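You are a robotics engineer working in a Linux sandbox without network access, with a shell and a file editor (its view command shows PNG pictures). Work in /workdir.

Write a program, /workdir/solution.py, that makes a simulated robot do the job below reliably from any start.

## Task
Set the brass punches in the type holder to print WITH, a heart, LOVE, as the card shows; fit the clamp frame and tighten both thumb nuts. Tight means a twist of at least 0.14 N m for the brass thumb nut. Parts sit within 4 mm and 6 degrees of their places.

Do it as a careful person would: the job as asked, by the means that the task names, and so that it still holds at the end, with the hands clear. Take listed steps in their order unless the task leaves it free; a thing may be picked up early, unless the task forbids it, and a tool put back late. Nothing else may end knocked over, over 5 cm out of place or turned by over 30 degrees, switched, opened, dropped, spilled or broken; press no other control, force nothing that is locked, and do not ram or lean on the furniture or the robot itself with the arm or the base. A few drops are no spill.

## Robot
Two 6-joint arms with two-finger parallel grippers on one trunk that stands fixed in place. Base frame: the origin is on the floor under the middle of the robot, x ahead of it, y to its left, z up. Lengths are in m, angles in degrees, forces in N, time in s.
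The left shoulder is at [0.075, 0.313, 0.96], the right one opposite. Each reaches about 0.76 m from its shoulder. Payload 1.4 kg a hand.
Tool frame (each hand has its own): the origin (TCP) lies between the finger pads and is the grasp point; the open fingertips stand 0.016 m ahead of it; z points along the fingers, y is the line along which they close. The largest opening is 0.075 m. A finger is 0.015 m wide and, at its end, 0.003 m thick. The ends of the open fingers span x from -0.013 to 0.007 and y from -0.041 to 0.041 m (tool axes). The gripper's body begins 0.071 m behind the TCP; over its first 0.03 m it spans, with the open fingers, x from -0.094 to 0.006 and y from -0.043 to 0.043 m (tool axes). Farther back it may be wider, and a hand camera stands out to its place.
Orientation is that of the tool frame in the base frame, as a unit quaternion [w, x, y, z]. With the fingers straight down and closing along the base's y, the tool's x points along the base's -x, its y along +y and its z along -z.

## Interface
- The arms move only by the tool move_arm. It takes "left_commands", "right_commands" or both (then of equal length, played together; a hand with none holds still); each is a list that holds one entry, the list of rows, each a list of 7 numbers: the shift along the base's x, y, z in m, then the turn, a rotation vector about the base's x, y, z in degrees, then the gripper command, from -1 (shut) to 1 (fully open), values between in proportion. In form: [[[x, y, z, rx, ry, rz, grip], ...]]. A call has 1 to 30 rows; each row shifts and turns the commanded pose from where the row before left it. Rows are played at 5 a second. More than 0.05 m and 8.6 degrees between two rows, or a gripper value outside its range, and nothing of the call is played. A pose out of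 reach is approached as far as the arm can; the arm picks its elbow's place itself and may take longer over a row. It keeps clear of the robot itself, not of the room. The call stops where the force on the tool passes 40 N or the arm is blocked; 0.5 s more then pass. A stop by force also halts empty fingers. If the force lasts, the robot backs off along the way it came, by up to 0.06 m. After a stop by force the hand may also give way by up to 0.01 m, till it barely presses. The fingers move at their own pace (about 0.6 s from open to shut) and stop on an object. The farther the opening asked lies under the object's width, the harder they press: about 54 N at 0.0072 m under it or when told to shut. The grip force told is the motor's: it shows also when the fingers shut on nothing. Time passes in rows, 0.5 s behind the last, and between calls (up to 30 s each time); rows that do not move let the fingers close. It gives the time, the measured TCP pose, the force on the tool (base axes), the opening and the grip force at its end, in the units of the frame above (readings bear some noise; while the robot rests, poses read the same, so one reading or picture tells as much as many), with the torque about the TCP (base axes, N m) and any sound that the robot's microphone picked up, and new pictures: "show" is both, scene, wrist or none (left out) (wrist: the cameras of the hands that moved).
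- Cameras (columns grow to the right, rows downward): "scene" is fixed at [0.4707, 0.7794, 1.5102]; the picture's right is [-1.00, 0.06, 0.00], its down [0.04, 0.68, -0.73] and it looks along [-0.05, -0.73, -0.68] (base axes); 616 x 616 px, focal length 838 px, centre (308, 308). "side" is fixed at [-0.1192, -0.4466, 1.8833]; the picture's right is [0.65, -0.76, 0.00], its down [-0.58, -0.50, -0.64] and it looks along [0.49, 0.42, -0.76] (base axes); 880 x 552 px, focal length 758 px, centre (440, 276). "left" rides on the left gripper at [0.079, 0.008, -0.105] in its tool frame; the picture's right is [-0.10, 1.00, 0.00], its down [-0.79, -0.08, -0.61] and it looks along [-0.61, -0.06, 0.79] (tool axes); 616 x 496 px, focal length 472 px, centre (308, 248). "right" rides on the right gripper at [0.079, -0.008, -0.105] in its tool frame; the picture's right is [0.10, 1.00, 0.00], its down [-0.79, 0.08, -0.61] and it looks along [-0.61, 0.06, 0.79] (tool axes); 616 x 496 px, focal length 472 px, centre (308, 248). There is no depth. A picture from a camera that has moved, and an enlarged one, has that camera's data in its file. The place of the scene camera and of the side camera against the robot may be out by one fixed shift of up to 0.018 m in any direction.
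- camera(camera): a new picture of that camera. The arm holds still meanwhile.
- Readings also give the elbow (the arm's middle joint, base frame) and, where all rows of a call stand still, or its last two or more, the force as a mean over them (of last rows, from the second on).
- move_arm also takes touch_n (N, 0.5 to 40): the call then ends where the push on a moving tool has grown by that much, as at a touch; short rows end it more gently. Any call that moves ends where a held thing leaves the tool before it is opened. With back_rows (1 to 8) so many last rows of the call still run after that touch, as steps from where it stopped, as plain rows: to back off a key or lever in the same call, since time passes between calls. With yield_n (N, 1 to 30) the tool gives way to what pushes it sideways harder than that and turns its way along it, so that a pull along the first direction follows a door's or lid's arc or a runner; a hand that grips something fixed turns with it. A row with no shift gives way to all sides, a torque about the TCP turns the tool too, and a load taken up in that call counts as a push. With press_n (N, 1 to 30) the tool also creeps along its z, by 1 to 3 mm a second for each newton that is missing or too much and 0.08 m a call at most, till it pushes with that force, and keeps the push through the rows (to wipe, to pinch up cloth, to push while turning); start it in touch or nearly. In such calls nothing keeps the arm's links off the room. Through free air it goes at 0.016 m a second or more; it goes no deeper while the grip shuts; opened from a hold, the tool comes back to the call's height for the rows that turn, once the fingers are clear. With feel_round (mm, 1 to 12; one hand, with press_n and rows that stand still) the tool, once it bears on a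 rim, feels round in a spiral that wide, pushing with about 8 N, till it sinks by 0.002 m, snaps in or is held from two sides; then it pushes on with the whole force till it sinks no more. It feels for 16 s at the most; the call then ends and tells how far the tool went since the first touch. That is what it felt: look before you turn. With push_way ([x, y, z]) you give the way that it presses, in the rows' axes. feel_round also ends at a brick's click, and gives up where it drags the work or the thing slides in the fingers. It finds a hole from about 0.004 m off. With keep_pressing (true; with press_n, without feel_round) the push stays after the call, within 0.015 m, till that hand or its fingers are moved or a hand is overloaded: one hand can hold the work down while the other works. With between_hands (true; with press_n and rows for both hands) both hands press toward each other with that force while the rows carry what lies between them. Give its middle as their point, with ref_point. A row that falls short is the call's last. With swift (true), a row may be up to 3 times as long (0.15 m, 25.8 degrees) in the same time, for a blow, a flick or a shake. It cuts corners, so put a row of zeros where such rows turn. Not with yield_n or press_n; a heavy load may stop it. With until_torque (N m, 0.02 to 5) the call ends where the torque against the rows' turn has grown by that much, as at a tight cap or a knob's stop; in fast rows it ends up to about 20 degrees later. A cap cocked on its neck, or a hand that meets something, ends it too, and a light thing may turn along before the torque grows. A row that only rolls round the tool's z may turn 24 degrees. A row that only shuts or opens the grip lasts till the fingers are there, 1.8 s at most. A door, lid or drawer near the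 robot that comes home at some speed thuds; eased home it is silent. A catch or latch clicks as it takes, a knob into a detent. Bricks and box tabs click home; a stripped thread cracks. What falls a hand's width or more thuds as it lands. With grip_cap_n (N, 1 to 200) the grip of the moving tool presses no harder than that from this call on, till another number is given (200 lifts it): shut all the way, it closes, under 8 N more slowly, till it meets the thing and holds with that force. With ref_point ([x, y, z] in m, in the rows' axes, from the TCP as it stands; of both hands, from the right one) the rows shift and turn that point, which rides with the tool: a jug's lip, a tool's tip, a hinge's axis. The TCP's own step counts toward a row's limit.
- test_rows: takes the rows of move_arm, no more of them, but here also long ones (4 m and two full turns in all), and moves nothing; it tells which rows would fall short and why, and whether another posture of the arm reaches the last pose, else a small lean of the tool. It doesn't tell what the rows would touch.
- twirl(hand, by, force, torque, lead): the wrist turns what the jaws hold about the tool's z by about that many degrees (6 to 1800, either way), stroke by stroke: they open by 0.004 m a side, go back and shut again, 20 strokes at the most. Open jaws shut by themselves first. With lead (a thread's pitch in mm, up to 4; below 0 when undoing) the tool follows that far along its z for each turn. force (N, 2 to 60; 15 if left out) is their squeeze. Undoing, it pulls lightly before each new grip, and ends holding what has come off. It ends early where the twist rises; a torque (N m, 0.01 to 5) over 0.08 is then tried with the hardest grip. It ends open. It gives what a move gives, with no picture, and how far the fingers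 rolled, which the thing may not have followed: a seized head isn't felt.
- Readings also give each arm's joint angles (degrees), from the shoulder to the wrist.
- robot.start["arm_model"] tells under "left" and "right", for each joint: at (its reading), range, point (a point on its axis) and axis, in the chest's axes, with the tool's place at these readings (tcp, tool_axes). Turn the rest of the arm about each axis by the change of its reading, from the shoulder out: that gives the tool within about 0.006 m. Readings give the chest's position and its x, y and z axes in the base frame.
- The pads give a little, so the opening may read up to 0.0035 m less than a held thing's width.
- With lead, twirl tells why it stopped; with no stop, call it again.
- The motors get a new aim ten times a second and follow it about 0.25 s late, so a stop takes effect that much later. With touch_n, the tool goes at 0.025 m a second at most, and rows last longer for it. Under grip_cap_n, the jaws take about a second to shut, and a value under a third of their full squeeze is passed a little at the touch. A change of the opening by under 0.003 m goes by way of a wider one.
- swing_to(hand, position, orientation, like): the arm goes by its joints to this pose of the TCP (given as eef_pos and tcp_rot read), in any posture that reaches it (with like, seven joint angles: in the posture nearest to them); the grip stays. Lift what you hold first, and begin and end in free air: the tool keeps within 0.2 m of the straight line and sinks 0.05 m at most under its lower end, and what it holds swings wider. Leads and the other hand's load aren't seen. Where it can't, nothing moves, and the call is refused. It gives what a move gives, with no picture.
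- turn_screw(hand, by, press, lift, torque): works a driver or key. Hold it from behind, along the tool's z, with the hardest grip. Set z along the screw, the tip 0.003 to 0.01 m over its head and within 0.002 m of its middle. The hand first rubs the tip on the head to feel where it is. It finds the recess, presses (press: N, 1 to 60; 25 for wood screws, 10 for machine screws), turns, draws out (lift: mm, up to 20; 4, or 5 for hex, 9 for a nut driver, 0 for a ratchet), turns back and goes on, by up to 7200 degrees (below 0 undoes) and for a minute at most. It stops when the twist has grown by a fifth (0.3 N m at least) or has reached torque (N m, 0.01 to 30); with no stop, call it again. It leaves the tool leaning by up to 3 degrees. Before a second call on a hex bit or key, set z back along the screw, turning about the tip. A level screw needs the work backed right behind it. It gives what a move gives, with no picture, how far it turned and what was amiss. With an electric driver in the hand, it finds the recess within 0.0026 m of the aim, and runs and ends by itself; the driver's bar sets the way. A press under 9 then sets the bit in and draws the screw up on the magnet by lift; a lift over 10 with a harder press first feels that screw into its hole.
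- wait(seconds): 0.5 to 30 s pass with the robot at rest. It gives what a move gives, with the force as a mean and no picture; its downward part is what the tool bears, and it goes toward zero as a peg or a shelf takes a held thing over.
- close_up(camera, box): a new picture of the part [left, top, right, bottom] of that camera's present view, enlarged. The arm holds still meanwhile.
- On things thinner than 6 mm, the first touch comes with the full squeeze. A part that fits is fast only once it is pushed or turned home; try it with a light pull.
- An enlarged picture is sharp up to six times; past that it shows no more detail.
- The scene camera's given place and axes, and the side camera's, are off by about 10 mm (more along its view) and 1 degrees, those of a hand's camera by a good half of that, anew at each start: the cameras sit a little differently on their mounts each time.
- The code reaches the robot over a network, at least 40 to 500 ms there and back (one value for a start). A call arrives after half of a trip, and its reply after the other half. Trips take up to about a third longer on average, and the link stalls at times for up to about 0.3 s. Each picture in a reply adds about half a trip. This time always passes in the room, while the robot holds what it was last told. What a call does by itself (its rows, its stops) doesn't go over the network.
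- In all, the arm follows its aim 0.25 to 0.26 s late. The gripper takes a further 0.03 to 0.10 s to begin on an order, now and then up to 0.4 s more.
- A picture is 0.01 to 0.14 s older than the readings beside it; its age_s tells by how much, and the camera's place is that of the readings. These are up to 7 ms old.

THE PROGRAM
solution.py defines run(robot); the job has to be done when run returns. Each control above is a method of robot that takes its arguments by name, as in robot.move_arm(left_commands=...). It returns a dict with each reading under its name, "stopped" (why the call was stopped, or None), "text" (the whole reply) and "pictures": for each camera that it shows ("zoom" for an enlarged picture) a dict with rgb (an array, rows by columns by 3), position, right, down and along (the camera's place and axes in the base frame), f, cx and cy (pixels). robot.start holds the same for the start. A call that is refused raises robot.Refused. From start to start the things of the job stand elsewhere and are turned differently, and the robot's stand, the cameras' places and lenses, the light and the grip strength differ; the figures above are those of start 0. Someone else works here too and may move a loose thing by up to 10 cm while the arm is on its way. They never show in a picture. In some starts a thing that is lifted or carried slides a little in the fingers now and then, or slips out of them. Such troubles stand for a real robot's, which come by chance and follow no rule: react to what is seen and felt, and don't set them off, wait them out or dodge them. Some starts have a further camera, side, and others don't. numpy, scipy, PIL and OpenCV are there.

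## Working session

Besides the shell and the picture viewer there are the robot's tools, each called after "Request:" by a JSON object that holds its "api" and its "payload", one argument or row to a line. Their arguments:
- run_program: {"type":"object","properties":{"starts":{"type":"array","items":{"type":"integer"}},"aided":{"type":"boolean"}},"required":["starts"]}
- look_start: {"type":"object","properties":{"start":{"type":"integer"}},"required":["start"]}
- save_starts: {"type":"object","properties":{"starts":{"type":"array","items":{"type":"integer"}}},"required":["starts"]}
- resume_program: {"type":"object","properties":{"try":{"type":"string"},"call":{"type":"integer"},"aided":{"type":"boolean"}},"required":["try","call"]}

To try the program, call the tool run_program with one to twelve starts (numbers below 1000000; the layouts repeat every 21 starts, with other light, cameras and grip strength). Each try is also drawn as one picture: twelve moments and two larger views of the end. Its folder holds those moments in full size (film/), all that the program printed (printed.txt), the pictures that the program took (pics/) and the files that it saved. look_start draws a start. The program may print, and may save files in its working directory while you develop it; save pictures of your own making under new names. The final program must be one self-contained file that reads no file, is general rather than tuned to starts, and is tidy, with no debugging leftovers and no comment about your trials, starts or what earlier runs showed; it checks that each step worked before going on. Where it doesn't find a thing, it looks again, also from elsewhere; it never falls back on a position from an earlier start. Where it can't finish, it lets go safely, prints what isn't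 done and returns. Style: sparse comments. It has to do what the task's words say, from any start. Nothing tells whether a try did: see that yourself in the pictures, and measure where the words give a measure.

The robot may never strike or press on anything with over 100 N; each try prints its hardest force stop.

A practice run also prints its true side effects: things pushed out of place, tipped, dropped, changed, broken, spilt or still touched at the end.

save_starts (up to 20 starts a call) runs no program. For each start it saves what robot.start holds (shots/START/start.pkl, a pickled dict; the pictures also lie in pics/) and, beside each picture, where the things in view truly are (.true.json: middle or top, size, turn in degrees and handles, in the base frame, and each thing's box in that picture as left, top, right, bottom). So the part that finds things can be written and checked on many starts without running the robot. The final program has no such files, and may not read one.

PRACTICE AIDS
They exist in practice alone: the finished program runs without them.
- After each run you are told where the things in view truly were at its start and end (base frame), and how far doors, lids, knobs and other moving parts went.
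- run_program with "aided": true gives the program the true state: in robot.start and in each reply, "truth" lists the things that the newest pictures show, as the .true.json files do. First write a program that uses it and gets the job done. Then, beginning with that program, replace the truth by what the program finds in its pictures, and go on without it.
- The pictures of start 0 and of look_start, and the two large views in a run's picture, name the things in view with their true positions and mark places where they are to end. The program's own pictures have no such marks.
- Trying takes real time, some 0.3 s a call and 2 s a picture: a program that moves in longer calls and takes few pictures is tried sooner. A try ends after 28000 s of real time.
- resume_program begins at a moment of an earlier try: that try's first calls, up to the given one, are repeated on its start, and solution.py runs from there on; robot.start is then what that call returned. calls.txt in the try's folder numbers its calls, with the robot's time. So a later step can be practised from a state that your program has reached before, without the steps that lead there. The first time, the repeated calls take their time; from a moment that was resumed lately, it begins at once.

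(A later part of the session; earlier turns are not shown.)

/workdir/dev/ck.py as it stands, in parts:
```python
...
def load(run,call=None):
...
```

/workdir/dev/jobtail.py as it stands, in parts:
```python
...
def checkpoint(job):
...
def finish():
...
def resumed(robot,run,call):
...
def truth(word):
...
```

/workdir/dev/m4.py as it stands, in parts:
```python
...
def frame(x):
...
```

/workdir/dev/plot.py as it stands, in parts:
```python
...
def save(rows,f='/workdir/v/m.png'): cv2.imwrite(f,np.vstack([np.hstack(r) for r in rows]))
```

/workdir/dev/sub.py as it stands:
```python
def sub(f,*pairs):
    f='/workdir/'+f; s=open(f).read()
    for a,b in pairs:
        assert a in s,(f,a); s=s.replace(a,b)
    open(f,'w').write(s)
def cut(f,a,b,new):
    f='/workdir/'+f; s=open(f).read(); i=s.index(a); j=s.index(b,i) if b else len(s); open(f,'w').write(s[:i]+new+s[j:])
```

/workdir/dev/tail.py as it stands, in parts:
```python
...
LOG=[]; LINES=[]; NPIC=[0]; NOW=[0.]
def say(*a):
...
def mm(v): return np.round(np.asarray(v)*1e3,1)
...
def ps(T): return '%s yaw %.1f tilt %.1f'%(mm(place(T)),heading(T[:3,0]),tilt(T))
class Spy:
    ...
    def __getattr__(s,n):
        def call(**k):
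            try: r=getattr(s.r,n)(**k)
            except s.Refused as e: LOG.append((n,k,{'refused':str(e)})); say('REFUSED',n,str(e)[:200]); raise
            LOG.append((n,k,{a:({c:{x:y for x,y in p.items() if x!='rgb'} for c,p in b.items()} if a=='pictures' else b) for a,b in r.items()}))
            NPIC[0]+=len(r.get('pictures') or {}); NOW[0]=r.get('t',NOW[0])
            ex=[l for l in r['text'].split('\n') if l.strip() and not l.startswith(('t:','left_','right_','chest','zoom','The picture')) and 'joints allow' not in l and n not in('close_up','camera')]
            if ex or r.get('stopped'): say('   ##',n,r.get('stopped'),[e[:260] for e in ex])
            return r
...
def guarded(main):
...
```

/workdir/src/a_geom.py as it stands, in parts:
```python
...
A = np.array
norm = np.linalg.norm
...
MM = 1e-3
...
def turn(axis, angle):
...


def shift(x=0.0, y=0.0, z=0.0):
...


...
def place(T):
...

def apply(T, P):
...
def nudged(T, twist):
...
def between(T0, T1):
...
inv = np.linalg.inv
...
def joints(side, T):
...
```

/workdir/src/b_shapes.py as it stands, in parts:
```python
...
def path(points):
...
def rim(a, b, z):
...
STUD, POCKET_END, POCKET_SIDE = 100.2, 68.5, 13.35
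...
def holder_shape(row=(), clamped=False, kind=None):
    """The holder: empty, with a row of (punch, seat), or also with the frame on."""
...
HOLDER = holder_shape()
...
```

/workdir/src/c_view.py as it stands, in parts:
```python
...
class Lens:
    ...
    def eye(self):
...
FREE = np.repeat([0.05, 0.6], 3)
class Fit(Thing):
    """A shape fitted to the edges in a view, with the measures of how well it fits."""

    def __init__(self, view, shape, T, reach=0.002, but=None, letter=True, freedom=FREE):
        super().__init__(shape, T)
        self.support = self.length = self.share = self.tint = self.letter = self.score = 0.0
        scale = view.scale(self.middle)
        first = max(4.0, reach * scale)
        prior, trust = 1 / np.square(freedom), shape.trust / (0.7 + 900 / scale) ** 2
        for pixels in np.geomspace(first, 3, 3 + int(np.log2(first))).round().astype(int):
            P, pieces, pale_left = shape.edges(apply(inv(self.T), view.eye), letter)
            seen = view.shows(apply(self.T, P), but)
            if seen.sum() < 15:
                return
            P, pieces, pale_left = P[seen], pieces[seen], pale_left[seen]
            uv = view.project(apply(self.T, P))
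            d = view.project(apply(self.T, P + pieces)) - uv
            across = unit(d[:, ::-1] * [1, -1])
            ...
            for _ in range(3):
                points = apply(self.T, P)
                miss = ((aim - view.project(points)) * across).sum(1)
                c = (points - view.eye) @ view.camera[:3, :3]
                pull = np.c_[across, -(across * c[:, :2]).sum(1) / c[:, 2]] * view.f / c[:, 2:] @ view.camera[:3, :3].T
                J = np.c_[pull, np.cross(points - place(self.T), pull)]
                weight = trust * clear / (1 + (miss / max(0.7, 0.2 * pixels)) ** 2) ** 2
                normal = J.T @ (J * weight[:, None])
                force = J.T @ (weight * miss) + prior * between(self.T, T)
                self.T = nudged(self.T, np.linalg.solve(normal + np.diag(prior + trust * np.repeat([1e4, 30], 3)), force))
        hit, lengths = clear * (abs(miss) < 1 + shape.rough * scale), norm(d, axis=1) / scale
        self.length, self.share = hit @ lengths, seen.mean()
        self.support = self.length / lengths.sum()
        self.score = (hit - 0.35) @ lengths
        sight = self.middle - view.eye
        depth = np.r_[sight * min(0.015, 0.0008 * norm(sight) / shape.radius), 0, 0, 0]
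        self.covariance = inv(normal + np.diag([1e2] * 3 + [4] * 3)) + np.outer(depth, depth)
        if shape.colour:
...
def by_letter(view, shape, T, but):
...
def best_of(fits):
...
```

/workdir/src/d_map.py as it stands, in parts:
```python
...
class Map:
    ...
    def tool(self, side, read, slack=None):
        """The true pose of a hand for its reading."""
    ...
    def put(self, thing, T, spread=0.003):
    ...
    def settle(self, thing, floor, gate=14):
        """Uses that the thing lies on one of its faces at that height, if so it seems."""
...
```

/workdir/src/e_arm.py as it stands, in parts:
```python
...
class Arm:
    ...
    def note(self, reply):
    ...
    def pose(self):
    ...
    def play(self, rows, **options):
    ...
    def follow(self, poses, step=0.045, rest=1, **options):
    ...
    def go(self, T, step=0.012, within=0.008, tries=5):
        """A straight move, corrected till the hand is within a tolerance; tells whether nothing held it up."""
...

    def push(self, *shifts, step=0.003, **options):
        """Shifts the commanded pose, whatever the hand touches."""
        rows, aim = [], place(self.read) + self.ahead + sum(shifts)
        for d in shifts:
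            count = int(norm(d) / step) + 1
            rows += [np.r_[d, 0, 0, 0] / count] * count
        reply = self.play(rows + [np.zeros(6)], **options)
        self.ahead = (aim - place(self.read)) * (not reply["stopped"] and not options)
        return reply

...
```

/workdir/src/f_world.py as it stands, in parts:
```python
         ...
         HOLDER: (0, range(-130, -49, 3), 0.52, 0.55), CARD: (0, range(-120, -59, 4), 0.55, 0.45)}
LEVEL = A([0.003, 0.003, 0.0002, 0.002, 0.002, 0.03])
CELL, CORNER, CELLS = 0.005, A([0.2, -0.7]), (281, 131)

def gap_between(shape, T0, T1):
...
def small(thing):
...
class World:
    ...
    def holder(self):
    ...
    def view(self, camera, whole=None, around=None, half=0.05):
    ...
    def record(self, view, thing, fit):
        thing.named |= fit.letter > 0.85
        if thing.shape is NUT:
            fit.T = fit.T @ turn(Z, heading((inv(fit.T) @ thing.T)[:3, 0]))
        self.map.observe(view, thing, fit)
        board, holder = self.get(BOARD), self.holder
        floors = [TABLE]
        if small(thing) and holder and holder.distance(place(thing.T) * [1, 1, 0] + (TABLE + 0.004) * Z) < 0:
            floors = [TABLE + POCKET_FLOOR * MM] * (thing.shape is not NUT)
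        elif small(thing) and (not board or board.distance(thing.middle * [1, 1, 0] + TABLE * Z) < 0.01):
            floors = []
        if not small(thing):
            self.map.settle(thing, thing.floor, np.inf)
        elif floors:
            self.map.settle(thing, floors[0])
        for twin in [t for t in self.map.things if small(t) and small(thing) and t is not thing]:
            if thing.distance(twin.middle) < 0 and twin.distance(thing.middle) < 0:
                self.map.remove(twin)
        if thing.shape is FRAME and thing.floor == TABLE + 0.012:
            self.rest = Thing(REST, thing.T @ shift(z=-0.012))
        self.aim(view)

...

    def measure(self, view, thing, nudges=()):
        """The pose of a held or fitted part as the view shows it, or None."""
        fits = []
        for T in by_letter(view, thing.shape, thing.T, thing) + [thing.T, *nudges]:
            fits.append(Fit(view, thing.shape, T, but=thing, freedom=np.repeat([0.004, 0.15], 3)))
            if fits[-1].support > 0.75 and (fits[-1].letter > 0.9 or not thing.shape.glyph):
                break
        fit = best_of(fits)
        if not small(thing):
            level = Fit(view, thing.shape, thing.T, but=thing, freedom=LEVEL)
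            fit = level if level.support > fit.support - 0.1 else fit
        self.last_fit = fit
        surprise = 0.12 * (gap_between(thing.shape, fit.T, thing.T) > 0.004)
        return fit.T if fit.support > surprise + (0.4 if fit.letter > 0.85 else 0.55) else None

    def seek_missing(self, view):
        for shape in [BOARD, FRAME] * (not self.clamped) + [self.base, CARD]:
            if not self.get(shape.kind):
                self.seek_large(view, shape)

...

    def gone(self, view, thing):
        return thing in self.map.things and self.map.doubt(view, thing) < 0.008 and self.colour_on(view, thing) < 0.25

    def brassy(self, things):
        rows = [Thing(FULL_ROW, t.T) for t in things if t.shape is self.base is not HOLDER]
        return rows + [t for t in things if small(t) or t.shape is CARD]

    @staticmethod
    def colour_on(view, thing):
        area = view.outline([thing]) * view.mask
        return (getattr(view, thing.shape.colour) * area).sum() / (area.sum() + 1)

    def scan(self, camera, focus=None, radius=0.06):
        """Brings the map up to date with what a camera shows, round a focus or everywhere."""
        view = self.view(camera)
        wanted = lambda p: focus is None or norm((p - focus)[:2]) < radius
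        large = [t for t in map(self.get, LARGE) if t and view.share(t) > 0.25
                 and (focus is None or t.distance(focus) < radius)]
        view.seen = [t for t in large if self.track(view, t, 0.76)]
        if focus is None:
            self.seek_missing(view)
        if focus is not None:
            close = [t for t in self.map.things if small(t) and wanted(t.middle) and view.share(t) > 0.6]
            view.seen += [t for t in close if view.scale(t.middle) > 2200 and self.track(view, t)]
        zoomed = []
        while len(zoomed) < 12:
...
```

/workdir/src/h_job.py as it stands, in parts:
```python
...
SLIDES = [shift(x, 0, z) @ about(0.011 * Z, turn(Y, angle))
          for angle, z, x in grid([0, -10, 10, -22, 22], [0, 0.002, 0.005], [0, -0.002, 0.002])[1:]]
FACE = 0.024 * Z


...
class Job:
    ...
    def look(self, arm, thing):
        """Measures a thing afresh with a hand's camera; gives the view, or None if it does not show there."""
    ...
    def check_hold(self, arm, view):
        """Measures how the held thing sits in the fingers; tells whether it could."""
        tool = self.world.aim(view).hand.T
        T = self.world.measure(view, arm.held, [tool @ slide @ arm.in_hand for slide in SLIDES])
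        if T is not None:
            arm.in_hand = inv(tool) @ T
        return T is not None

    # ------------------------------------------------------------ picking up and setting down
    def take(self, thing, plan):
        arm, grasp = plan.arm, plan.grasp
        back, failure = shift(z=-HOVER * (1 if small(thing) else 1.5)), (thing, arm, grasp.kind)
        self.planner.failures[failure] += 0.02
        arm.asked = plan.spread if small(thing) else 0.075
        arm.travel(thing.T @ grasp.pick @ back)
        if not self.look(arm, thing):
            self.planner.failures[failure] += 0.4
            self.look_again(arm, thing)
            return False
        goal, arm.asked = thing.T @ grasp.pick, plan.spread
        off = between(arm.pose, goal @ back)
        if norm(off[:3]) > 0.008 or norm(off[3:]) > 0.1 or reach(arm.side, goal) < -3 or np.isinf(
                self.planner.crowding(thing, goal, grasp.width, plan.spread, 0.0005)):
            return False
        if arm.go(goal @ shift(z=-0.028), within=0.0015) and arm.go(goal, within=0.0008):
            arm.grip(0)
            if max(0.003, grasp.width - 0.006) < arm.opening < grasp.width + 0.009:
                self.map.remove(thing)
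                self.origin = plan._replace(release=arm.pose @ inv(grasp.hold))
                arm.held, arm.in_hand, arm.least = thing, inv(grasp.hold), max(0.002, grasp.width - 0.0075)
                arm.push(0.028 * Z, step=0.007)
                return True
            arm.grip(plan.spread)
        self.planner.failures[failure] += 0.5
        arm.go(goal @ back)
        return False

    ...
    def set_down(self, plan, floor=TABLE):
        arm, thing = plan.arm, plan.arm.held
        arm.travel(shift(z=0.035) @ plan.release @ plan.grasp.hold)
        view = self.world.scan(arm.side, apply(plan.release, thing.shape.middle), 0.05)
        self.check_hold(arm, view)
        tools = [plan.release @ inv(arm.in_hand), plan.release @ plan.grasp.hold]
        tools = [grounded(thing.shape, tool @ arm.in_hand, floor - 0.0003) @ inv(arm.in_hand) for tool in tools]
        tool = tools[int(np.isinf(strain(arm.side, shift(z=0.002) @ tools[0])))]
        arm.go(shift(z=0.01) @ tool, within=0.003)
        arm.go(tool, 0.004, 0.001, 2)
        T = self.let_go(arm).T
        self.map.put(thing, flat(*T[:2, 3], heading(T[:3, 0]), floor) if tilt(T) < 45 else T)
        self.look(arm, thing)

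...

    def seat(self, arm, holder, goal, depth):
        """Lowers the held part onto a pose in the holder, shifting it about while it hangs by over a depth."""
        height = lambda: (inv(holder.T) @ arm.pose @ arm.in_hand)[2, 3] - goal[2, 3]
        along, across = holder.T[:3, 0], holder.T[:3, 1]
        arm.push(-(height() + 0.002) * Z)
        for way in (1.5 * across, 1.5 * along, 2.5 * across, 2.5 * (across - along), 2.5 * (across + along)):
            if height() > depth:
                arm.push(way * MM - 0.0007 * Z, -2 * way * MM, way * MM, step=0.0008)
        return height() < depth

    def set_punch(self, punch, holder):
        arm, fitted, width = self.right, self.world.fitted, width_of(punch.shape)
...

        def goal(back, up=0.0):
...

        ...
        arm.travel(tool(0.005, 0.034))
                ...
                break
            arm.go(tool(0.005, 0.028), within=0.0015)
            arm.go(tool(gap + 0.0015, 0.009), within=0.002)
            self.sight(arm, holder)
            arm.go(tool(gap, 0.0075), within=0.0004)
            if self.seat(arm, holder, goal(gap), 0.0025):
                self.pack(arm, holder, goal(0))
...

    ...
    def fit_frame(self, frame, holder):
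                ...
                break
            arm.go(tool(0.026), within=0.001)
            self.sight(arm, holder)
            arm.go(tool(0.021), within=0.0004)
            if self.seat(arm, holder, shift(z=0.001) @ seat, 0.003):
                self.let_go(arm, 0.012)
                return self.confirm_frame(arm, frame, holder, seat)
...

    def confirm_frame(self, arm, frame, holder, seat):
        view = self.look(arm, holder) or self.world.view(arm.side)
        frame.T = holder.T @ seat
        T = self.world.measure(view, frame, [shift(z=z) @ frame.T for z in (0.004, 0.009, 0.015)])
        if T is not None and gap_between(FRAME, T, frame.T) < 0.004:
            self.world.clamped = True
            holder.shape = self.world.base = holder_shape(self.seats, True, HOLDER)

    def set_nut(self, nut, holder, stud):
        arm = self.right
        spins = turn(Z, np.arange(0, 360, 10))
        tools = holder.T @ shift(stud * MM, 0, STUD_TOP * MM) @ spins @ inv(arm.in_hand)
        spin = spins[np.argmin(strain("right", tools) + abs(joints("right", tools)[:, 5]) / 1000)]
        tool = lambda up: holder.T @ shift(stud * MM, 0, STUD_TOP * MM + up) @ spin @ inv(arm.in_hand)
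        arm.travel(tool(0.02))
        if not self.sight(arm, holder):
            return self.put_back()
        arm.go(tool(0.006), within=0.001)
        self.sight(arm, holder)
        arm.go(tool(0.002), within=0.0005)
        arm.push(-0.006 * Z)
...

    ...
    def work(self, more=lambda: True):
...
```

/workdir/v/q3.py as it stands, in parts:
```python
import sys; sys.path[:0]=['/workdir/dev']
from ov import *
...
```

View /workdir/v/m.png

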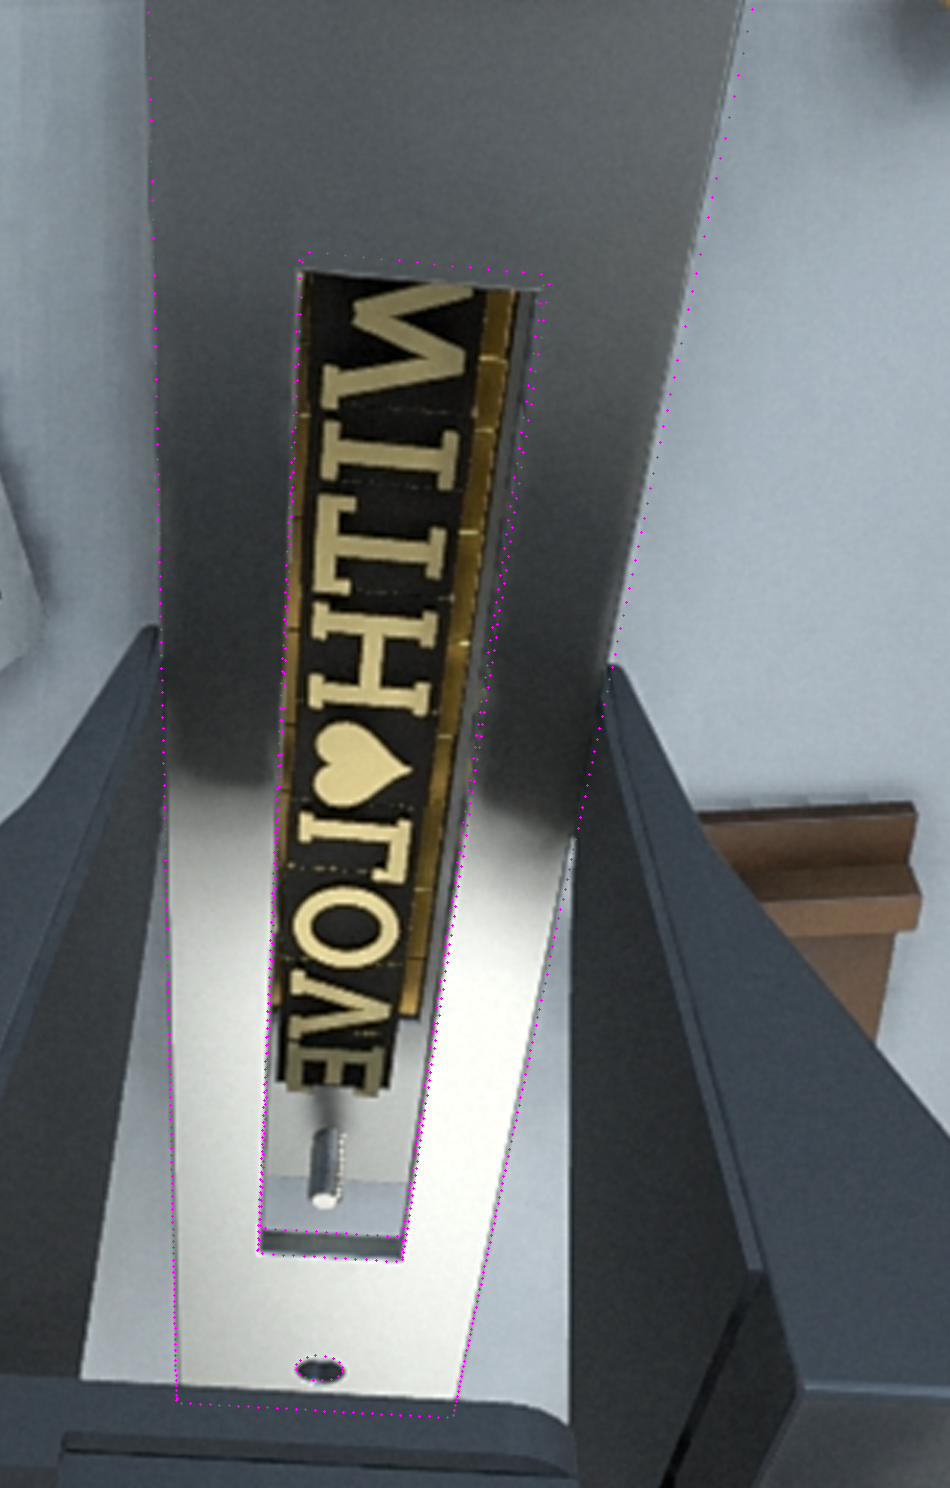

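```bash
cd /workdir; awk '/SET H/{c++} c>=1 && c<=2' runs/018_start1/trace.txt | grep -v "saw r board\|saw r frame\|saw r card" | cut -c1-175 | head -48; echo; grep -h "hold " runs/018_start[01]/trace.txt | awk '{print}' | sed 's/.*hold/hold/' | awk -F'[][]' '{split($2,a," "); split($4,b," "); for(i=1;i<=3;i++){s[i]+=a[i]^2; s[i+3]+=b[i]^2}; n++} END{for(i=1;i<=6;i++) printf "%.2f ", sqrt(s[i]/n); print n}'
```

```text
245 p63    379 SET H
247 p64    385   saw r holder [ 409.4 -261.8  760. ] yaw -101.8 tilt 0.0 d [ 0.   0.2 -0. ] sup 0.79 tint 0.35 let 0.00 sh 0.46
247 p64    385   hold True d [-0.  0.  1.] [-0.2  0.6 -0.1] sup 0.86 let 0.82 sh 0.79
248 p64    387     go True n 1 err [-0.4 -0.9 -0.6] 0.3 F [-6. -1.  1.] 
249 p64    388     go True n 1 err [-0.2 -0.6 -0.2] 0.1 F [ 1. -0.  1.] in holder [13.2 -0.1 18.6] [-0.1 -0.   0.1]
250 p65    388   miss r frame
250 p65    388   saw r holder [ 409.6 -261.5  760. ] yaw -101.8 tilt 0.0 d [ 0.1 -0.3  0. ] sup 0.73 tint 0.42 let 0.00 sh 0.39
250 p65    388   hold True d [ 0.4  0.1 -0.3] [-0.1  0.5 -0. ] sup 0.82 let 0.82 sh 0.71
255 p65    395     go True n 5 err [-0.1  0.5  1.3] 0.2 F [-4. -1.  0.] in holder [13.3 -0.2 18.6] [0.  0.  0.2]
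256 p65    396     push [[-0.0, -0.0, -10.8]] F [-0.  1. 13.] in holder [14.1  0.9 13.5] [-0.  -0.3  0.3]
257 p65    399     push [[1.5, -0.3, -0.7], [-2.9, 0.6, -0.0], [1.5, -0.3, 0.0]] F [-4.  3. 14.] in holder [14.8  0.9 12.7] [ 0.4 -0.7  0.3]
258 p65    402     push [[-0.3, -1.5, -0.7], [0.6, 2.9, 0.0], [-0.3, -1.5, -0.0]] F [ 1.  2. 17.] in holder [14.7  1.2 13. ] [ 0.3 -0.7  0.2]
259 p65    405     push [[2.4, -0.5, -0.7], [-4.9, 1.0, -0.0], [2.4, -0.5, 0.0]] F [-3.  3. 19.] in holder [15.   1.5 12.7] [ 0.3 -0.8  0.2]
260 p65    410     push [[3.0, 1.9, -0.7], [-5.9, -3.9, -0.0], [3.0, 1.9, 0.0]] F [-2.  2. 19.] in holder [15.6  1.6 12. ] [ 0.6 -1.   0.1]
261 p65    411     push [[-0.7, -3.3, 1.0]] F [-1.  5. 18.] in holder [15.   1.6 12.3] [ 0.5 -0.6  0.1]
262 p65    412     push [[-0.3, -1.5, -0.0]] F [ 1.  4. 18.] in holder [15.3  1.6 12.3] [ 0.6 -0.5  0.1]
263 p65    413     push [[-0.3, -1.5, -0.0]] F [-1.  6. 18.] in holder [15.7  2.1 12.5] [ 0.5 -0.3  0. ]
265 p65    416     go True n 1 err [ 0.4 -0.9 -3.2] 0.2 F [-0.  0. -2.] 
266 p66    416   miss r H
267 p67    416   miss r H
267 p67    416   saw r holder [ 409.6 -261.2  760. ] yaw -101.8 tilt 0.0 d [-0.   0.3 -0. ] sup 0.67 tint 0.29 let 0.00 sh 0.66
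269 p68    418   saw r holder [ 409.6 -261.   760. ] yaw -101.8 tilt 0.0 d [ 0.   0.2 -0. ] sup 0.85 tint 0.21 let 0.00 sh 0.72
270 p69    418   miss r H
271 p70    418   saw r holder [ 409.7 -261.   760. ] yaw -101.9 tilt 0.0 d [ 0.1  0.  -0. ] sup 0.78 tint 0.23 let 0.00 sh 0.74
271 p70    418   set H FAILED [16.2  2.  12.5] yaw 0.1 tilt 0.6
271 p70    418 CK 271
275 p71    428   saw s board [425.4 102.5 760. ] yaw 89.9 tilt 0.0 d [ 0. -0. -0.] sup 0.97 tint 0.90 let 0.00 sh 0.97
275 p71    428   saw s holder [ 409.7 -261.1  760. ] yaw -101.9 tilt 0.0 d [-0.1 -0.1  0. ] sup 0.78 tint 0.48 let 0.00 sh 0.88
276 p72    428   miss s nut
277 p73    428   miss s nut
277 p73    428   NEW s H [ 406.6 -278.6  771.6] yaw -102.0 tilt 12.9 d [0. 0. 0.] sup 0.89 tint 0.97 let 0.97 sh 0.89
277 p73    428   saw s frame [ 356.1 -129.2  772. ] yaw -92.6 tilt 0.0 d [-0.  0.  0.] sup 0.72 tint 0.60 let 0.00 sh 1.00
277 p73    428   miss s card
277 p73    428 TAKE H [ 406.7 -278.6  771.5] yaw -102.0 tilt 12.9 right lean 13 slant 0 w18.0 sp30 k180000 c0.34 -> [ 503. -204.  760.] yaw -135.0 tilt 0.0
279 p74    447   saw r H [ 408.5 -277.2  773. ] yaw -102.6 tilt 12.8 d [1.7 1.5 1.5] sup 0.88 tint 0.55 let 0.98 sh 0.84
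279 p74    447   saw r holder [ 409.6 -261.2  760. ] yaw -101.9 tilt 0.0 d [-0.  -0.1 -0. ] sup 0.64 tint 0.37 let 0.00 sh 0.56
280 p74    448     go True n 1 err [-0.7 -0.4 -0.9] 0.6 F [-3. -1. -0.] 
282 p74    451     go True n 2 err [-0.   0.1 -0.2] 0.2 F [1. 2. 1.] 
284 p74    454     push [[0.0, 0.0, 28.0]] F [ 0.  0. -4.] 
284 p74    454   took op 16.90
286 p75    457   hold True d [-1.  -0.2  1. ] [ 0.5 -0.4 -0.2] sup 0.85 let 0.90 sh 0.83
287 p75    459     go True n 1 err [-1.   0.   0.5] 0.3 F [1. 0. 1.] 
289 p75    461     go True n 2 err [-0.5 -0.3 -0.2] 0.1 F [0. 0. 1.] 
291 p75    464     go True n 1 err [ 0.9  0.3 -3.5] 0.5 F [-1.  1. -2.] 
292 p76    464 CK 292
292 p76    464 TAKE H [ 502.8 -205.   760. ] yaw -135.0 tilt 0.1 right lean 0 slant 0 w18.0 sp30 k-1 c0.00 
295 p77    467     go True n 1 err [0.7 0.5 0.6] 0.2 F [4. 1. 1.] 
299 p77    471     go True n 4 err [-0.1 -0.   0.2] 0.3 F [-11.  -2.   1.] 

1.17 0.12 1.17 0.46 3.01 0.38 65
```

```bash
cd /workdir; python - <<'E'
import sys; sys.path[:0]=['/workdir/dev']
from sub import *
sub('src/c_view.py',("letter=True, freedom=FREE):","letter=True, freedom=FREE, axes=np.eye(3)):"),
("        prior, trust = 1 / np.square(freedom), shape.trust / (0.7 + 900 / scale) ** 2\n",
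 "        tether = np.kron(np.eye(2), axes) / freedom\n        prior, trust = tether @ tether.T, shape.trust / (0.7 + 900 / scale) ** 2\n        damping = np.diag(trust * np.repeat([1e4, 30], 3))\n"),
("prior * between(self.T, T)","prior @ between(self.T, T)"),
("normal + np.diag(prior + trust * np.repeat([1e4, 30], 3)), force","normal + prior + damping, force"))
cut('src/f_world.py','    def measure(','    def seek_missing','''    def measure(self, view, thing, nudges=(), freedom=LOOSE, axes=np.eye(3)):
        """The pose of a held or fitted part as the view shows it, or None."""
        fits = []
        for T in by_letter(view, thing.shape, thing.T, thing) + [thing.T, *nudges]:
            fits.append(Fit(view, thing.shape, T, but=thing, freedom=freedom, axes=axes))
            if fits[-1].support > 0.68 + 0.07 * small(thing) and (fits[-1].letter > 0.9 or not thing.shape.glyph):
                break
        fit = best_of(fits)
        self.last_fit = fit
        surprise = 0.12 * (gap_between(thing.shape, fit.T, thing.T) > 0.004)
        return fit.T if fit.support > surprise + (0.4 if fit.letter > 0.85 else 0.55) else None

''')
sub('src/f_world.py',("LEVEL = A([0.003, 0.003, 0.0002, 0.002, 0.002, 0.03])\n","LOOSE, PINCHED = np.repeat([0.004, 0.15], 3), A([0.003, 0.001, 0.002, 0.002, 0.1, 0.005])\n"))
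sub('src/h_job.py',("""        T = self.world.measure(view, arm.held, [tool @ slide @ arm.in_hand for slide in SLIDES])
        if T is not None:
            arm.in_hand = inv(tool) @ T
        return T is not None
""","""        slid = [tool @ slide @ arm.in_hand for slide in SLIDES]
        for freedom in (PINCHED, LOOSE):
            T = self.world.measure(view, arm.held, slid, freedom, tool[:3, :3])
            if T is not None:
                arm.in_hand = inv(tool) @ T
                return True
        return False
"""),
("if self.seat(arm, holder, goal(gap), 0.0025):","if self.seat(arm, holder, goal(gap), 3):"),
("""            if self.seat(arm, holder, shift(z=0.001) @ seat, 0.003):
""","""            if self.seat(arm, holder, shift(z=0.0085) @ seat, 5):
                self.seat(arm, holder, shift(z=0.0015) @ seat, 3)
"""),("arm.go(tool(0.021), within=0.0004)","arm.go(tool(0.021), within=0.0006)"),
("arm.go(tool(gap, 0.0075), within=0.0004)","arm.go(tool(gap, 0.0075), within=0.0006)"))
cut('src/h_job.py','    def seat(','    def set_punch','''    @staticmethod
    def seat(arm, holder, goal, spiral):
        """Lowers the held part onto a pose in the holder, and feels for the way in if it hangs on a rim."""
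        height = lambda: (inv(holder.T) @ arm.pose @ arm.in_hand)[2, 3] - goal[2, 3]
        arm.push(-(height() + 0.0005) * Z)
        if height() > 0.0023:
            arm.play([np.zeros(6)] * 30, press_n=6, feel_round=spiral, push_way=[0, 0, -1])
            arm.ahead = 0 * X
        return height() < 0.0023

''')
E
cat > dev/y4.py <<'E'
def main(robot):
    job=resumed(robot,'018_start1',593); w=job.world
    try:
        job.work(lambda: len(LOG)<120)
        checkpoint(job)
        arm=job.right
        if job.nuts:
            def st(tag):
                v=w.view('right'); w.view('right',v,place(arm.pose),.03)
                say(tag,ps(inv(w.holder.T)@arm.pose@arm.in_hand),arm.opening,arm.force,truth('nut'),joints('right',arm.read).round())
            st('placed'); arm.held=None
            for k in range(4):
                r=arm.note(robot.twirl(hand='right',by=720,lead=1.0,torque=.22))
                say('twirl',[k for k in r if not k.startswith(('left','right'))],r['right_moment']); st('after')
    finally: finish()
run=guarded(main)
E
sed -i 's/\[e\[:260\] for e in ex\]/[e[:420] for e in ex if not e.startswith("stopped")]/' dev/tail.py
./mk.sh dev/tail.py dev/jobtail.py dev/y4.py
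```

```text
1908 solution.py
```

Request:
{"api": "resume_program", "payload": {
  "try": "018_start1",
  "call": 593,
  "aided": true
}}

```text
start 1: the program ran to its end; ended at 1095 s after 107 calls; force stops 0; side effects: none; picture: runs/024_start1/film.png
truly, at the start (base frame, m): type holder middle [0.476, -0.111, 0.775], turned 76.0 degrees; letter w punch middle [0.338, 0.228, 0.772], turned -92.0 degrees; letter i punch middle [0.298, 0.162, 0.772], turned -170.0 degrees; letter t punch middle [0.502, 0.239, 0.772], turned 32.0 degrees; letter h punch middle [0.417, 0.142, 0.782], turned 116.0 degrees; heart punch middle [0.455, 0.272, 0.772], turned 20.0 degrees; letter l punch middle [0.332, 0.171, 0.783], turned 28.0 degrees; letter o punch middle [0.376, 0.036, 0.783], turned 38.0 degrees; letter v punch middle [0.297, 0.022, 0.772], turned 113.0 degrees; letter e punch middle [0.434, 0.219, 0.772], turned 173.0 degrees; clamp frame middle [0.349, -0.13, 0.774], turned -92.0 degrees; brass thumb nut middle [0.574, -0.041, 0.765], turned -87.0 degrees; brass thumb nut middle [0.324, -0.345, 0.765], turned -121.0 degrees; letter n punch middle [0.418, 0.081, 0.78], turned -90.0 degrees; type board middle [0.418, 0.1, 0.765], turned -90.0 degrees; letter a punch middle [0.48, 0.157, 0.78], turned -90.0 degrees
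truly, at the end (base frame, m): type holder middle [0.402, -0.263, 0.775], turned 78.0 degrees; letter w punch middle [0.391, -0.319, 0.782], turned -102.0 degrees; letter i punch middle [0.394, -0.304, 0.782], turned -102.0 degrees; letter t punch middle [0.396, -0.293, 0.782], turned -102.0 degrees; letter h punch middle [0.399, -0.278, 0.782], turned 78.0 degrees; heart punch middle [0.402, -0.262, 0.782], turned -102.0 degrees; letter l punch middle [0.405, -0.248, 0.782], turned -102.0 degrees; letter o punch middle [0.408, -0.234, 0.782], turned 78.0 degrees; letter v punch middle [0.412, -0.218, 0.782], turned -102.0 degrees; letter e punch middle [0.414, -0.204, 0.782], turned -102.0 degrees; clamp frame middle [0.402, -0.262, 0.778], turned -102.0 degrees; brass thumb nut middle [0.574, -0.041, 0.765], turned -87.0 degrees; brass thumb nut middle [0.324, -0.345, 0.765], turned -121.0 degrees; frame rest middle [0.349, -0.13, 0.766], turned -92.0 degrees; letter n punch middle [0.418, 0.081, 0.78], turned -90.0 degrees; type board middle [0.418, 0.1, 0.765], turned -90.0 degrees
Traceback (most recent call last):
  File "solution.py", line 1832, in run
    try: main(Spy(robot))
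         ~~~~^^^^^^^^^^^^
  File "solution.py", line 1896, in main
    job.work(lambda: len(LOG)<120)
    ~~~~~~~~^^^^^^^^^^^^^^^^^^^^^^
  File "solution.py", line 1781, in work
    if not more() or not self.step():
                         ~~~~~~~~~^^
  File "solution.py", line 1815, in g
    r=f(*a,**k)
  File "solution.py", line 1756, in step
    self.fit_frame(self.find(FRAME), holder)
                   ~~~~~~~~~^^^^^^^
  File "solution.py", line 1485, in find
    raise Trouble("a part is nowhere to be seen")
<run_path>.Trouble: a part is nowhere to be seen

calls 107 pics 41 t 1094.7 cpu 33
```

```bash
cd /workdir; cut -c1-560 runs/024_start1/trace.txt | grep -v "MAP\|dq\|saw r holder" | tail -n +9| head -70
```

```text
 13 p2     936     push [[0.0, 0.0, 28.0]] F [ 1.  1. -5.] 
 13 p2     936   took op 43.60
 15 p3     939   hold True d [-3.   0.2  2.3] [ 0.  -0.4  0. ] sup 0.70 let 0.00 sh 0.74
 17 p3     941     go True n 2 err [ 0.3 -0.7 -0.6] 0.3 F [-5. -2. -1.] in holder [ 0.7  0.3 41.1] [ 0.  -0.3  0.1]
 18 p4     941   hold True d [-0.   0.   0.1] [ 0.  0. -0.] sup 0.75 let 0.00 sh 0.74
 23 p4     946     go True n 5 err [1.5 0.2 1.7] 0.1 F [-3. -1. -3.] in holder [-0.5  1.5 38.5] [ 0.1  0.1 -0.1]
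 24 p4     948     push [[-0.0, -0.0, -14.7]] F [-1.  0. 11.] in holder [-0.4  1.  29.7] [-0.1  0.  -0. ]
 25 p4     959    ## move_arm stopped in row 30 (right hand): it sank and bears again, or is held from two sides; the commanded pose is now the measured one ['the right tool went since the first touch: [-0.0029, 0.0023, -0.0127]']
 26 p4     960     push [[0.0, 0.0, 0.3]] F [4. 1. 2.] in holder [-1.5 -2.1 16.4] [ 1.3 -2.6 -0.1]
 28 p4     962     go True n 1 err [-0.9  0.1 -2.4] 0.3 F [ 0. -2. -2.] 
 29 p5     962   frame False [-0.7 -0.4 14.5] yaw -0.1 tilt 1.4 0.86
 29 p5     962 CK 622
 33 p6     971   saw s board [425.2 101.5 760. ] yaw 89.8 tilt 0.0 d [ 0. -0. -0.] sup 0.97 tint 0.92 let 0.00 sh 1.00
 33 p6     971   saw s holder [ 408.3 -262.6  760. ] yaw -102.0 tilt 0.0 d [-0.2 -0.3  0. ] sup 0.78 tint 0.51 let 0.00 sh 1.00
 33 p6     971   miss s card
 35 p7     975   saw l board [425.2 101.5 760. ] yaw 89.8 tilt 0.0 d [ 0. -0.  0.] sup 0.98 tint 0.91 let 0.00 sh 0.34
 35 p7     975   saw l holder [ 408.3 -263.   760.1] yaw -102.1 tilt 0.0 d [ 0.1 -0.5  0. ] sup 0.68 tint 0.73 let 0.00 sh 1.00
 35 p7     975   saw l card [ 500.9 -343.5  760. ] yaw -89.8 tilt 0.0 d [-0.2 -0.2  0. ] sup 0.73 tint 0.36 let 0.00 sh 0.87
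 41 p10    983   saw l board [425.1 101.6 760. ] yaw 89.8 tilt 0.0 d [-0. -0.  0.] sup 0.85 tint 0.94 let 0.00 sh 0.73
 43 p11    986   saw l board [425.1 101.6 760. ] yaw 89.8 tilt 0.0 d [-0.  0.  0.] sup 0.95 tint 0.94 let 0.00 sh 0.73
 46 p12    993   saw r board [425.1 101.6 760. ] yaw 89.8 tilt 0.0 d [-0. -0.  0.] sup 0.93 tint 0.94 let 0.00 sh 0.93
 48 p13    996   saw r card [ 500.9 -343.7  760. ] yaw -89.9 tilt 0.0 d [-0.  -0.2  0. ] sup 0.62 tint 0.86 let 0.00 sh 0.53
 50 p14    998   saw r card [ 500.9 -344.   760. ] yaw -89.9 tilt 0.0 d [ 0.  -0.3  0. ] sup 0.63 tint 0.87 let 0.00 sh 0.77
 52 p15   1001   saw r board [425.2 101.5 760. ] yaw 89.8 tilt 0.0 d [ 0. -0.  0.] sup 0.95 tint 0.94 let 0.00 sh 0.26
 52 p15   1001   saw r card [ 500.8 -344.3  760. ] yaw -89.9 tilt 0.0 d [-0.1 -0.3 -0. ] sup 0.79 tint 0.77 let 0.00 sh 0.80
 54 p16   1004   saw r board [425.2 101.5 760. ] yaw 89.8 tilt 0.0 d [ 0. -0.  0.] sup 0.93 tint 0.92 let 0.00 sh 0.75
 58 p17   1010   saw s board [425.2 101.6 760. ] yaw 89.8 tilt 0.0 d [ 0. -0. -0.] sup 0.97 tint 0.92 let 0.00 sh 1.00
 58 p17   1010   saw s holder [ 408.6 -263.4  760.1] yaw -102.1 tilt 0.0 d [-0.1  0.  -0. ] sup 0.78 tint 0.51 let 0.00 sh 1.00
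 59 p18   1010   miss s nut
 59 p18   1010   saw s card [ 500.9 -344.3  760. ] yaw -89.9 tilt 0.0 d [ 0. -0. -0.] sup 0.68 tint 0.31 let 0.00 sh 1.00
 61 p19   1019   saw l card [ 500.9 -344.3  760. ] yaw -89.9 tilt 0.0 d [-0. -0.  0.] sup 0.87 tint 0.49 let 0.00 sh 0.43
 61 p19   1019   saw l holder [ 408.6 -263.4  760. ] yaw -102.1 tilt 0.0 d [ 0.  0. -0.] sup 0.61 tint 0.77 let 0.00 sh 0.99
 63 p20   1022   saw l board [425.1 101.5 760. ] yaw 89.8 tilt 0.0 d [-0.1 -0.   0. ] sup 0.96 tint 0.87 let 0.00 sh 0.30
 65 p21   1024   saw l board [425.1 101.5 760. ] yaw 89.8 tilt 0.0 d [-0. -0.  0.] sup 0.83 tint 0.91 let 0.00 sh 0.26
 67 p22   1027   saw l board [425.1 101.5 760. ] yaw 89.8 tilt 0.0 d [-0. -0.  0.] sup 0.83 tint 0.94 let 0.00 sh 0.52
 69 p23   1030   saw l board [425.1 101.5 760. ] yaw 89.8 tilt 0.0 d [ 0. -0.  0.] sup 0.95 tint 0.93 let 0.00 sh 0.84
 72 p24   1037   saw r board [425.1 101.5 760. ] yaw 89.8 tilt 0.0 d [ 0. -0.  0.] sup 0.93 tint 0.95 let 0.00 sh 0.86
 74 p25   1040   saw r card [ 500.9 -344.2  760. ] yaw -89.9 tilt 0.0 d [ 0.   0.1 -0. ] sup 0.72 tint 0.83 let 0.00 sh 0.52
 76 p26   1043   saw r card [ 500.9 -344.3  760. ] yaw -90.0 tilt 0.0 d [-0.  -0.2  0. ] sup 0.64 tint 0.88 let 0.00 sh 0.64
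 78 p27   1045   saw r card [ 500.9 -344.6  760. ] yaw -90.0 tilt 0.0 d [-0.  -0.3  0. ] sup 0.72 tint 0.75 let 0.00 sh 0.84
 80 p28   1049   saw r board [425.1 101.5 760. ] yaw 89.8 tilt 0.0 d [-0. -0.  0.] sup 0.94 tint 0.95 let 0.00 sh 0.57
 84 p29   1056   saw s board [425.1 101.5 760. ] yaw 89.8 tilt 0.0 d [ 0. -0. -0.] sup 0.97 tint 0.92 let 0.00 sh 1.00
 84 p29   1056   saw s holder [ 408.7 -263.3  760. ] yaw -102.1 tilt 0.0 d [-0.1  0.  -0. ] sup 0.78 tint 0.50 let 0.00 sh 1.00
 85 p30   1056   miss s nut
 85 p30   1056   saw s card [ 500.9 -344.7  760. ] yaw -90.0 tilt 0.0 d [ 0. -0. -0.] sup 0.72 tint 0.29 let 0.00 sh 1.00
 87 p31   1065   saw l holder [ 408.7 -263.3  760. ] yaw -102.1 tilt 0.0 d [ 0.  0. -0.] sup 0.63 tint 0.73 let 0.00 sh 0.74
 87 p31   1065   saw l card [ 501.  -344.6  760. ] yaw -90.0 tilt 0.0 d [ 0.   0.1 -0. ] sup 0.68 tint 0.36 let 0.00 sh 0.53
 89 p32   1068   saw l board [425.2 101.5 760. ] yaw 89.8 tilt 0.0 d [-0. -0.  0.] sup 0.90 tint 0.88 let 0.00 sh 0.34
 93 p34   1073   saw l board [425.2 101.4 760. ] yaw 89.8 tilt 0.0 d [ 0. -0.  0.] sup 0.88 tint 0.94 let 0.00 sh 0.70
 95 p35   1076   saw l board [425.2 101.5 760. ] yaw 89.8 tilt 0.0 d [0. 0. 0.] sup 0.96 tint 0.93 let 0.00 sh 0.85
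 98 p36   1083   saw r board [425.2 101.5 760. ] yaw 89.8 tilt 0.0 d [-0. -0.  0.] sup 0.92 tint 0.95 let 0.00 sh 0.93
100 p37   1086   saw r board [425.1 101.5 760. ] yaw 89.8 tilt 0.0 d [-0.   0.1  0. ] sup 0.94 tint 0.94 let 0.00 sh 0.39
100 p37   1086   saw r card [ 501.  -344.7  760. ] yaw -90.0 tilt 0.0 d [ 0.1 -0.1  0. ] sup 0.76 tint 0.86 let 0.00 sh 0.27
103 p39   1089   saw r card [ 501.  -344.6  760. ] yaw -90.1 tilt 0.0 d [-0.  0.  0.] sup 0.60 tint 0.82 let 0.00 sh 0.99
105 p40   1091   saw r card [ 501.  -344.7  760. ] yaw -90.1 tilt 0.0 d [-0. -0. -0.] sup 0.75 tint 0.80 let 0.00 sh 0.76
107 p41   1095   saw r board [425.1 101.5 760. ] yaw 89.8 tilt 0.0 d [-0. -0.  0.] sup 0.94 tint 0.94 let 0.00 sh 0.68
107 p41   1095 Traceback (most recent call last):
  File "solution.py", line 1832, in run
    try: main(Spy(robot))
         ~~~~^^^^^^^^^^^^
  File "solution.py", line 1896, in main
    job.work(lambda: len(LOG)<120)
    ~~~~~~~~^^^^^^^^^^^^^^^^^^^^^^
  File "solution.py", line 1781, in work
    if not more() or not self.step():
                         ~~~~~~~~~^^
  File "solution.py", line 1815, in g
    r=f(*a,**k)
  File "solution.py", line 1756, in step
    self.fit_frame(self.find(FRAME), holder)
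```

```bash
cd /workdir; cat > v/q4.py <<'E'
import sys; sys.path[:0]=['/workdir/dev']
from ck import *
def rd(r):
    w,x,y,z=r['right_tcp_rot']; return pose(r['right_eef_pos'],Rotation.from_quat([x,y,z,w]).as_matrix())
D=[]
for run in ('018_start0','018_start1'):
    L,S=pickle.load(open('/workdir/runs/%s/log.pkl'%run,'rb')); C=rd(S); prev=C; pe=None; ok=True
    for i,(n,k,r) in enumerate(L):
        if n!='move_arm' or 'right_commands' not in k: continue
        T=rd(r); rows=A(k['right_commands'][0]); C0=C
        last=C
        for row in rows:
            if abs(row[:6]).max()>0: last=C
            C=nudged(C,np.r_[row[:3],np.radians(row[3:6])])
        if r['stopped'] or 'reach' in r['text'] or 'measured one' in r['text']: C=T; pe=None; prev=T; continue
        e=joints('right',C)-joints('right',T)
        if pe is not None and abs(r['right_force'][2])<7: D.append(np.r_[joints('right',C)-joints('right',C0),joints('right',T)-joints('right',prev),e,pe,joints('right',C)-joints('right',last),mm(place(C)-place(T)),len(rows)])
        pe=e; prev=T
D=A(D); np.save('/workdir/v/D.npy',D); print(len(D))
dc,dm,e,pe,lastd=[D[:,6*k:6*k+6] for k in range(5)]
print('pos err mean/std',D[:,30:33].mean(0),D[:,30:33].std(0))
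for j in range(6):
    out=[]
    for lo,hi in ((-99,-3),(-3,-1),(-1,-.4),(-.4,-.15),(-.15,-.01),(-.01,.01),(.01,.15),(.15,.4),(.4,1),(1,3),(3,99)):
        m=(dc[:,j]>lo)&(dc[:,j]<=hi); out.append('%5.2f/%.2f'%(np.median(e[m,j]),1.48*np.median(abs(e[m,j]-np.median(e[m,j])))) if m.sum()>3 else '    -     ')
    print(j,' '.join(out))
m=abs(dc).max(1)<1e-6; print('still',m.sum(),dm[m].std(0))
m=(abs(dc).max(1)<.6)&(abs(dc).max(1)>1e-6)
for j in range(6):
    Xm=np.c_[dc[m,j],pe[m,j],np.ones(m.sum())]; c=np.linalg.lstsq(Xm,dm[m,j],rcond=None)[0]; print(j,m.sum(),c.round(2),(dm[m,j]-Xm@c).std().round(3),(dm[m,j]-dc[m,j]).std().round(3))
E
python v/q4.py
```

```text
619
pos err mean/std [ 0.9551 -1.1911  0.4006] [1.2126 1.3198 1.7299]
0 -0.18/0.21 -0.27/0.13 -0.27/0.17 -0.26/0.16 -0.21/0.13 -0.16/0.13 -0.11/0.16 -0.13/0.14 -0.09/0.15 -0.25/0.20 -0.11/0.16
1 -0.03/0.34 -0.20/0.38 -0.15/0.23 -0.15/0.30 -0.14/0.28  0.04/0.26 -0.06/0.20  0.07/0.29  0.19/0.39  0.23/0.32  0.20/0.41
2 -0.28/0.55 -0.19/0.63 -0.11/0.36 -0.14/0.37 -0.14/0.44 -0.04/0.42 -0.10/0.44 -0.03/0.47 -0.05/0.43 -0.12/0.62 -0.17/0.50
3 -0.04/0.50 -0.09/0.49  0.03/0.47  0.15/0.29  0.04/0.35  0.14/0.43  0.09/0.35  0.25/0.37  0.23/0.41  0.10/0.13  0.25/0.46
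4 -0.27/0.15 -0.20/0.10 -0.09/0.10 -0.13/0.18 -0.12/0.23 -0.07/0.25  0.08/0.22  0.11/0.18  0.17/0.28  0.16/0.18  0.32/0.19
5 -0.55/0.17 -0.55/0.18 -0.44/0.34 -0.31/0.31 -0.25/0.38 -0.18/0.28 -0.07/0.22 -0.05/0.39 -0.05/0.38 -0.06/0.06  0.08/0.24
still 61 [0.1371 0.2122 0.3955 0.3545 0.1985 0.1776]
0 201 [0.82 0.15 0.01] 0.085 0.094
1 201 [0.69 0.27 0.02] 0.168 0.199
2 201 [1.06 0.26 0.04] 0.285 0.325
3 201 [ 0.98  0.27 -0.07] 0.231 0.26
4 201 [0.66 0.21 0.06] 0.14 0.158
5 201 [ 0.57  0.13 -0.03] 0.144 0.17
```

```bash
cd /workdir; python - <<'E'
import sys; sys.path[:0]=['/workdir/dev']
from sub import *
cut('src/h_job.py','    def confirm_frame(','    def set_nut(','''    def confirm_frame(self, arm, frame, holder, seat):
        world = self.world
        view = self.look(arm, holder) or world.view(arm.side)
        frame.T = holder.T @ seat
        raised = [frame.T @ shift(z=z) @ turn(Y, pitch) for z, pitch in ((0.007, 4), (0.007, -4), (0.015, 0))]
        for freedom in (ROCKING, LOOSE):
            T = world.measure(view, frame, raised, freedom, holder.T[:3, :3])
            if T is not None:
                if norm(apply(T, HOLES) - apply(frame.T, HOLES), axis=1).max() < 0.0045:
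                    world.clamped = True
                    holder.shape = world.base = holder_shape(self.seats, True, HOLDER)
                else:
                    frame.floor = None
                    self.map.put(frame, T)
                return

''')
sub('src/h_job.py',("FACE = 0.024 * Z\n","FACE, HOLES = 0.024 * Z, A([-STUD * X, STUD * X]) * MM\n"),
("arm.go(tool(0.021), within=0.0006)","arm.go(tool(0.0205), within=(0.8, 0.5, 1.5))"),
("arm.go(tool(gap, 0.0075), within=0.0006)","arm.go(tool(gap, 0.0075), within=(0.7, 0.4, 1.2))"),
("within=0.0015) and arm.go(goal, within=0.0008)","within=1.5) and arm.go(goal, within=(0.8, 1, 0.7))"),
("within=0.003)","within=3)"),("arm.go(tool, 0.004, 0.001, 2)","arm.go(tool, 0.004, (3, 3, 1), 2)"),
("tool(0.005, 0.028), within=0.0015)","tool(0.005, 0.028), within=1.5)"),("within=0.002)","within=2)"),("within=0.001)","within=1.5)"),
("arm.go(tool(0.002), within=0.0005)","arm.go(tool(0.002), within=(0.5, 0.5, 1.2))"))
sub('src/f_world.py',("LOOSE, PINCHED = np.repeat([0.004, 0.15], 3), A([0.003, 0.001, 0.002, 0.002, 0.1, 0.005])\n",
"LOOSE = np.repeat([0.004, 0.15], 3)\nPINCHED, ROCKING = A([[0.003, 0.001, 0.002, 0.002, 0.1, 0.005], [0.003, 0.003, 0.003, 0.003, 0.05, 0.03]])\n"),
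("""        if not small(thing):
            self.map.settle(thing, thing.floor, np.inf)
        elif floors:""","""        if not small(thing) and thing.floor:
            self.map.settle(thing, thing.floor, np.inf)
        elif small(thing) and floors:"""))
cut('src/e_arm.py','    def go(','    def push(','''    def go(self, T, step=0.012, within=8, tries=6):
        """A straight move, corrected till the hand is within some mm in its axes; tells whether nothing held it up."""
        for _ in range(tries):
            stopped = self.follow([T], step)["stopped"]
            off = between(self.pose, T)
            free = not stopped and norm(off[:3]) < 0.008
            swing = abs(off[5]) * (self.held.shape.radius if self.held else 0)
            if not free or (np.maximum(abs(off[:3] @ T[:3, :3]), swing * Y) < A(within) * MM).all():
                break
        return free

''')
E
grep -n "within=0\.\|within=0," src/*.py; sed -i 's/len(LOG)<120/len(LOG)<90/' dev/y4.py; ./mk.sh dev/tail.py dev/jobtail.py dev/y4.py; cat > dev/t.sh <<'E'
#!/bin/bash
# t.sh RUN [skip] [n] : trace without routine sightings
grep -v "MAP\| dq \|saw . holder\|saw . board\|saw . card\|miss . card\|miss . board" runs/$1/trace.txt | tail -n +${2:-1} | head -${3:-70} | cut -c1-${4:-420}
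E
chmod +x dev/t.sh
```

```text
1918 solution.py
```

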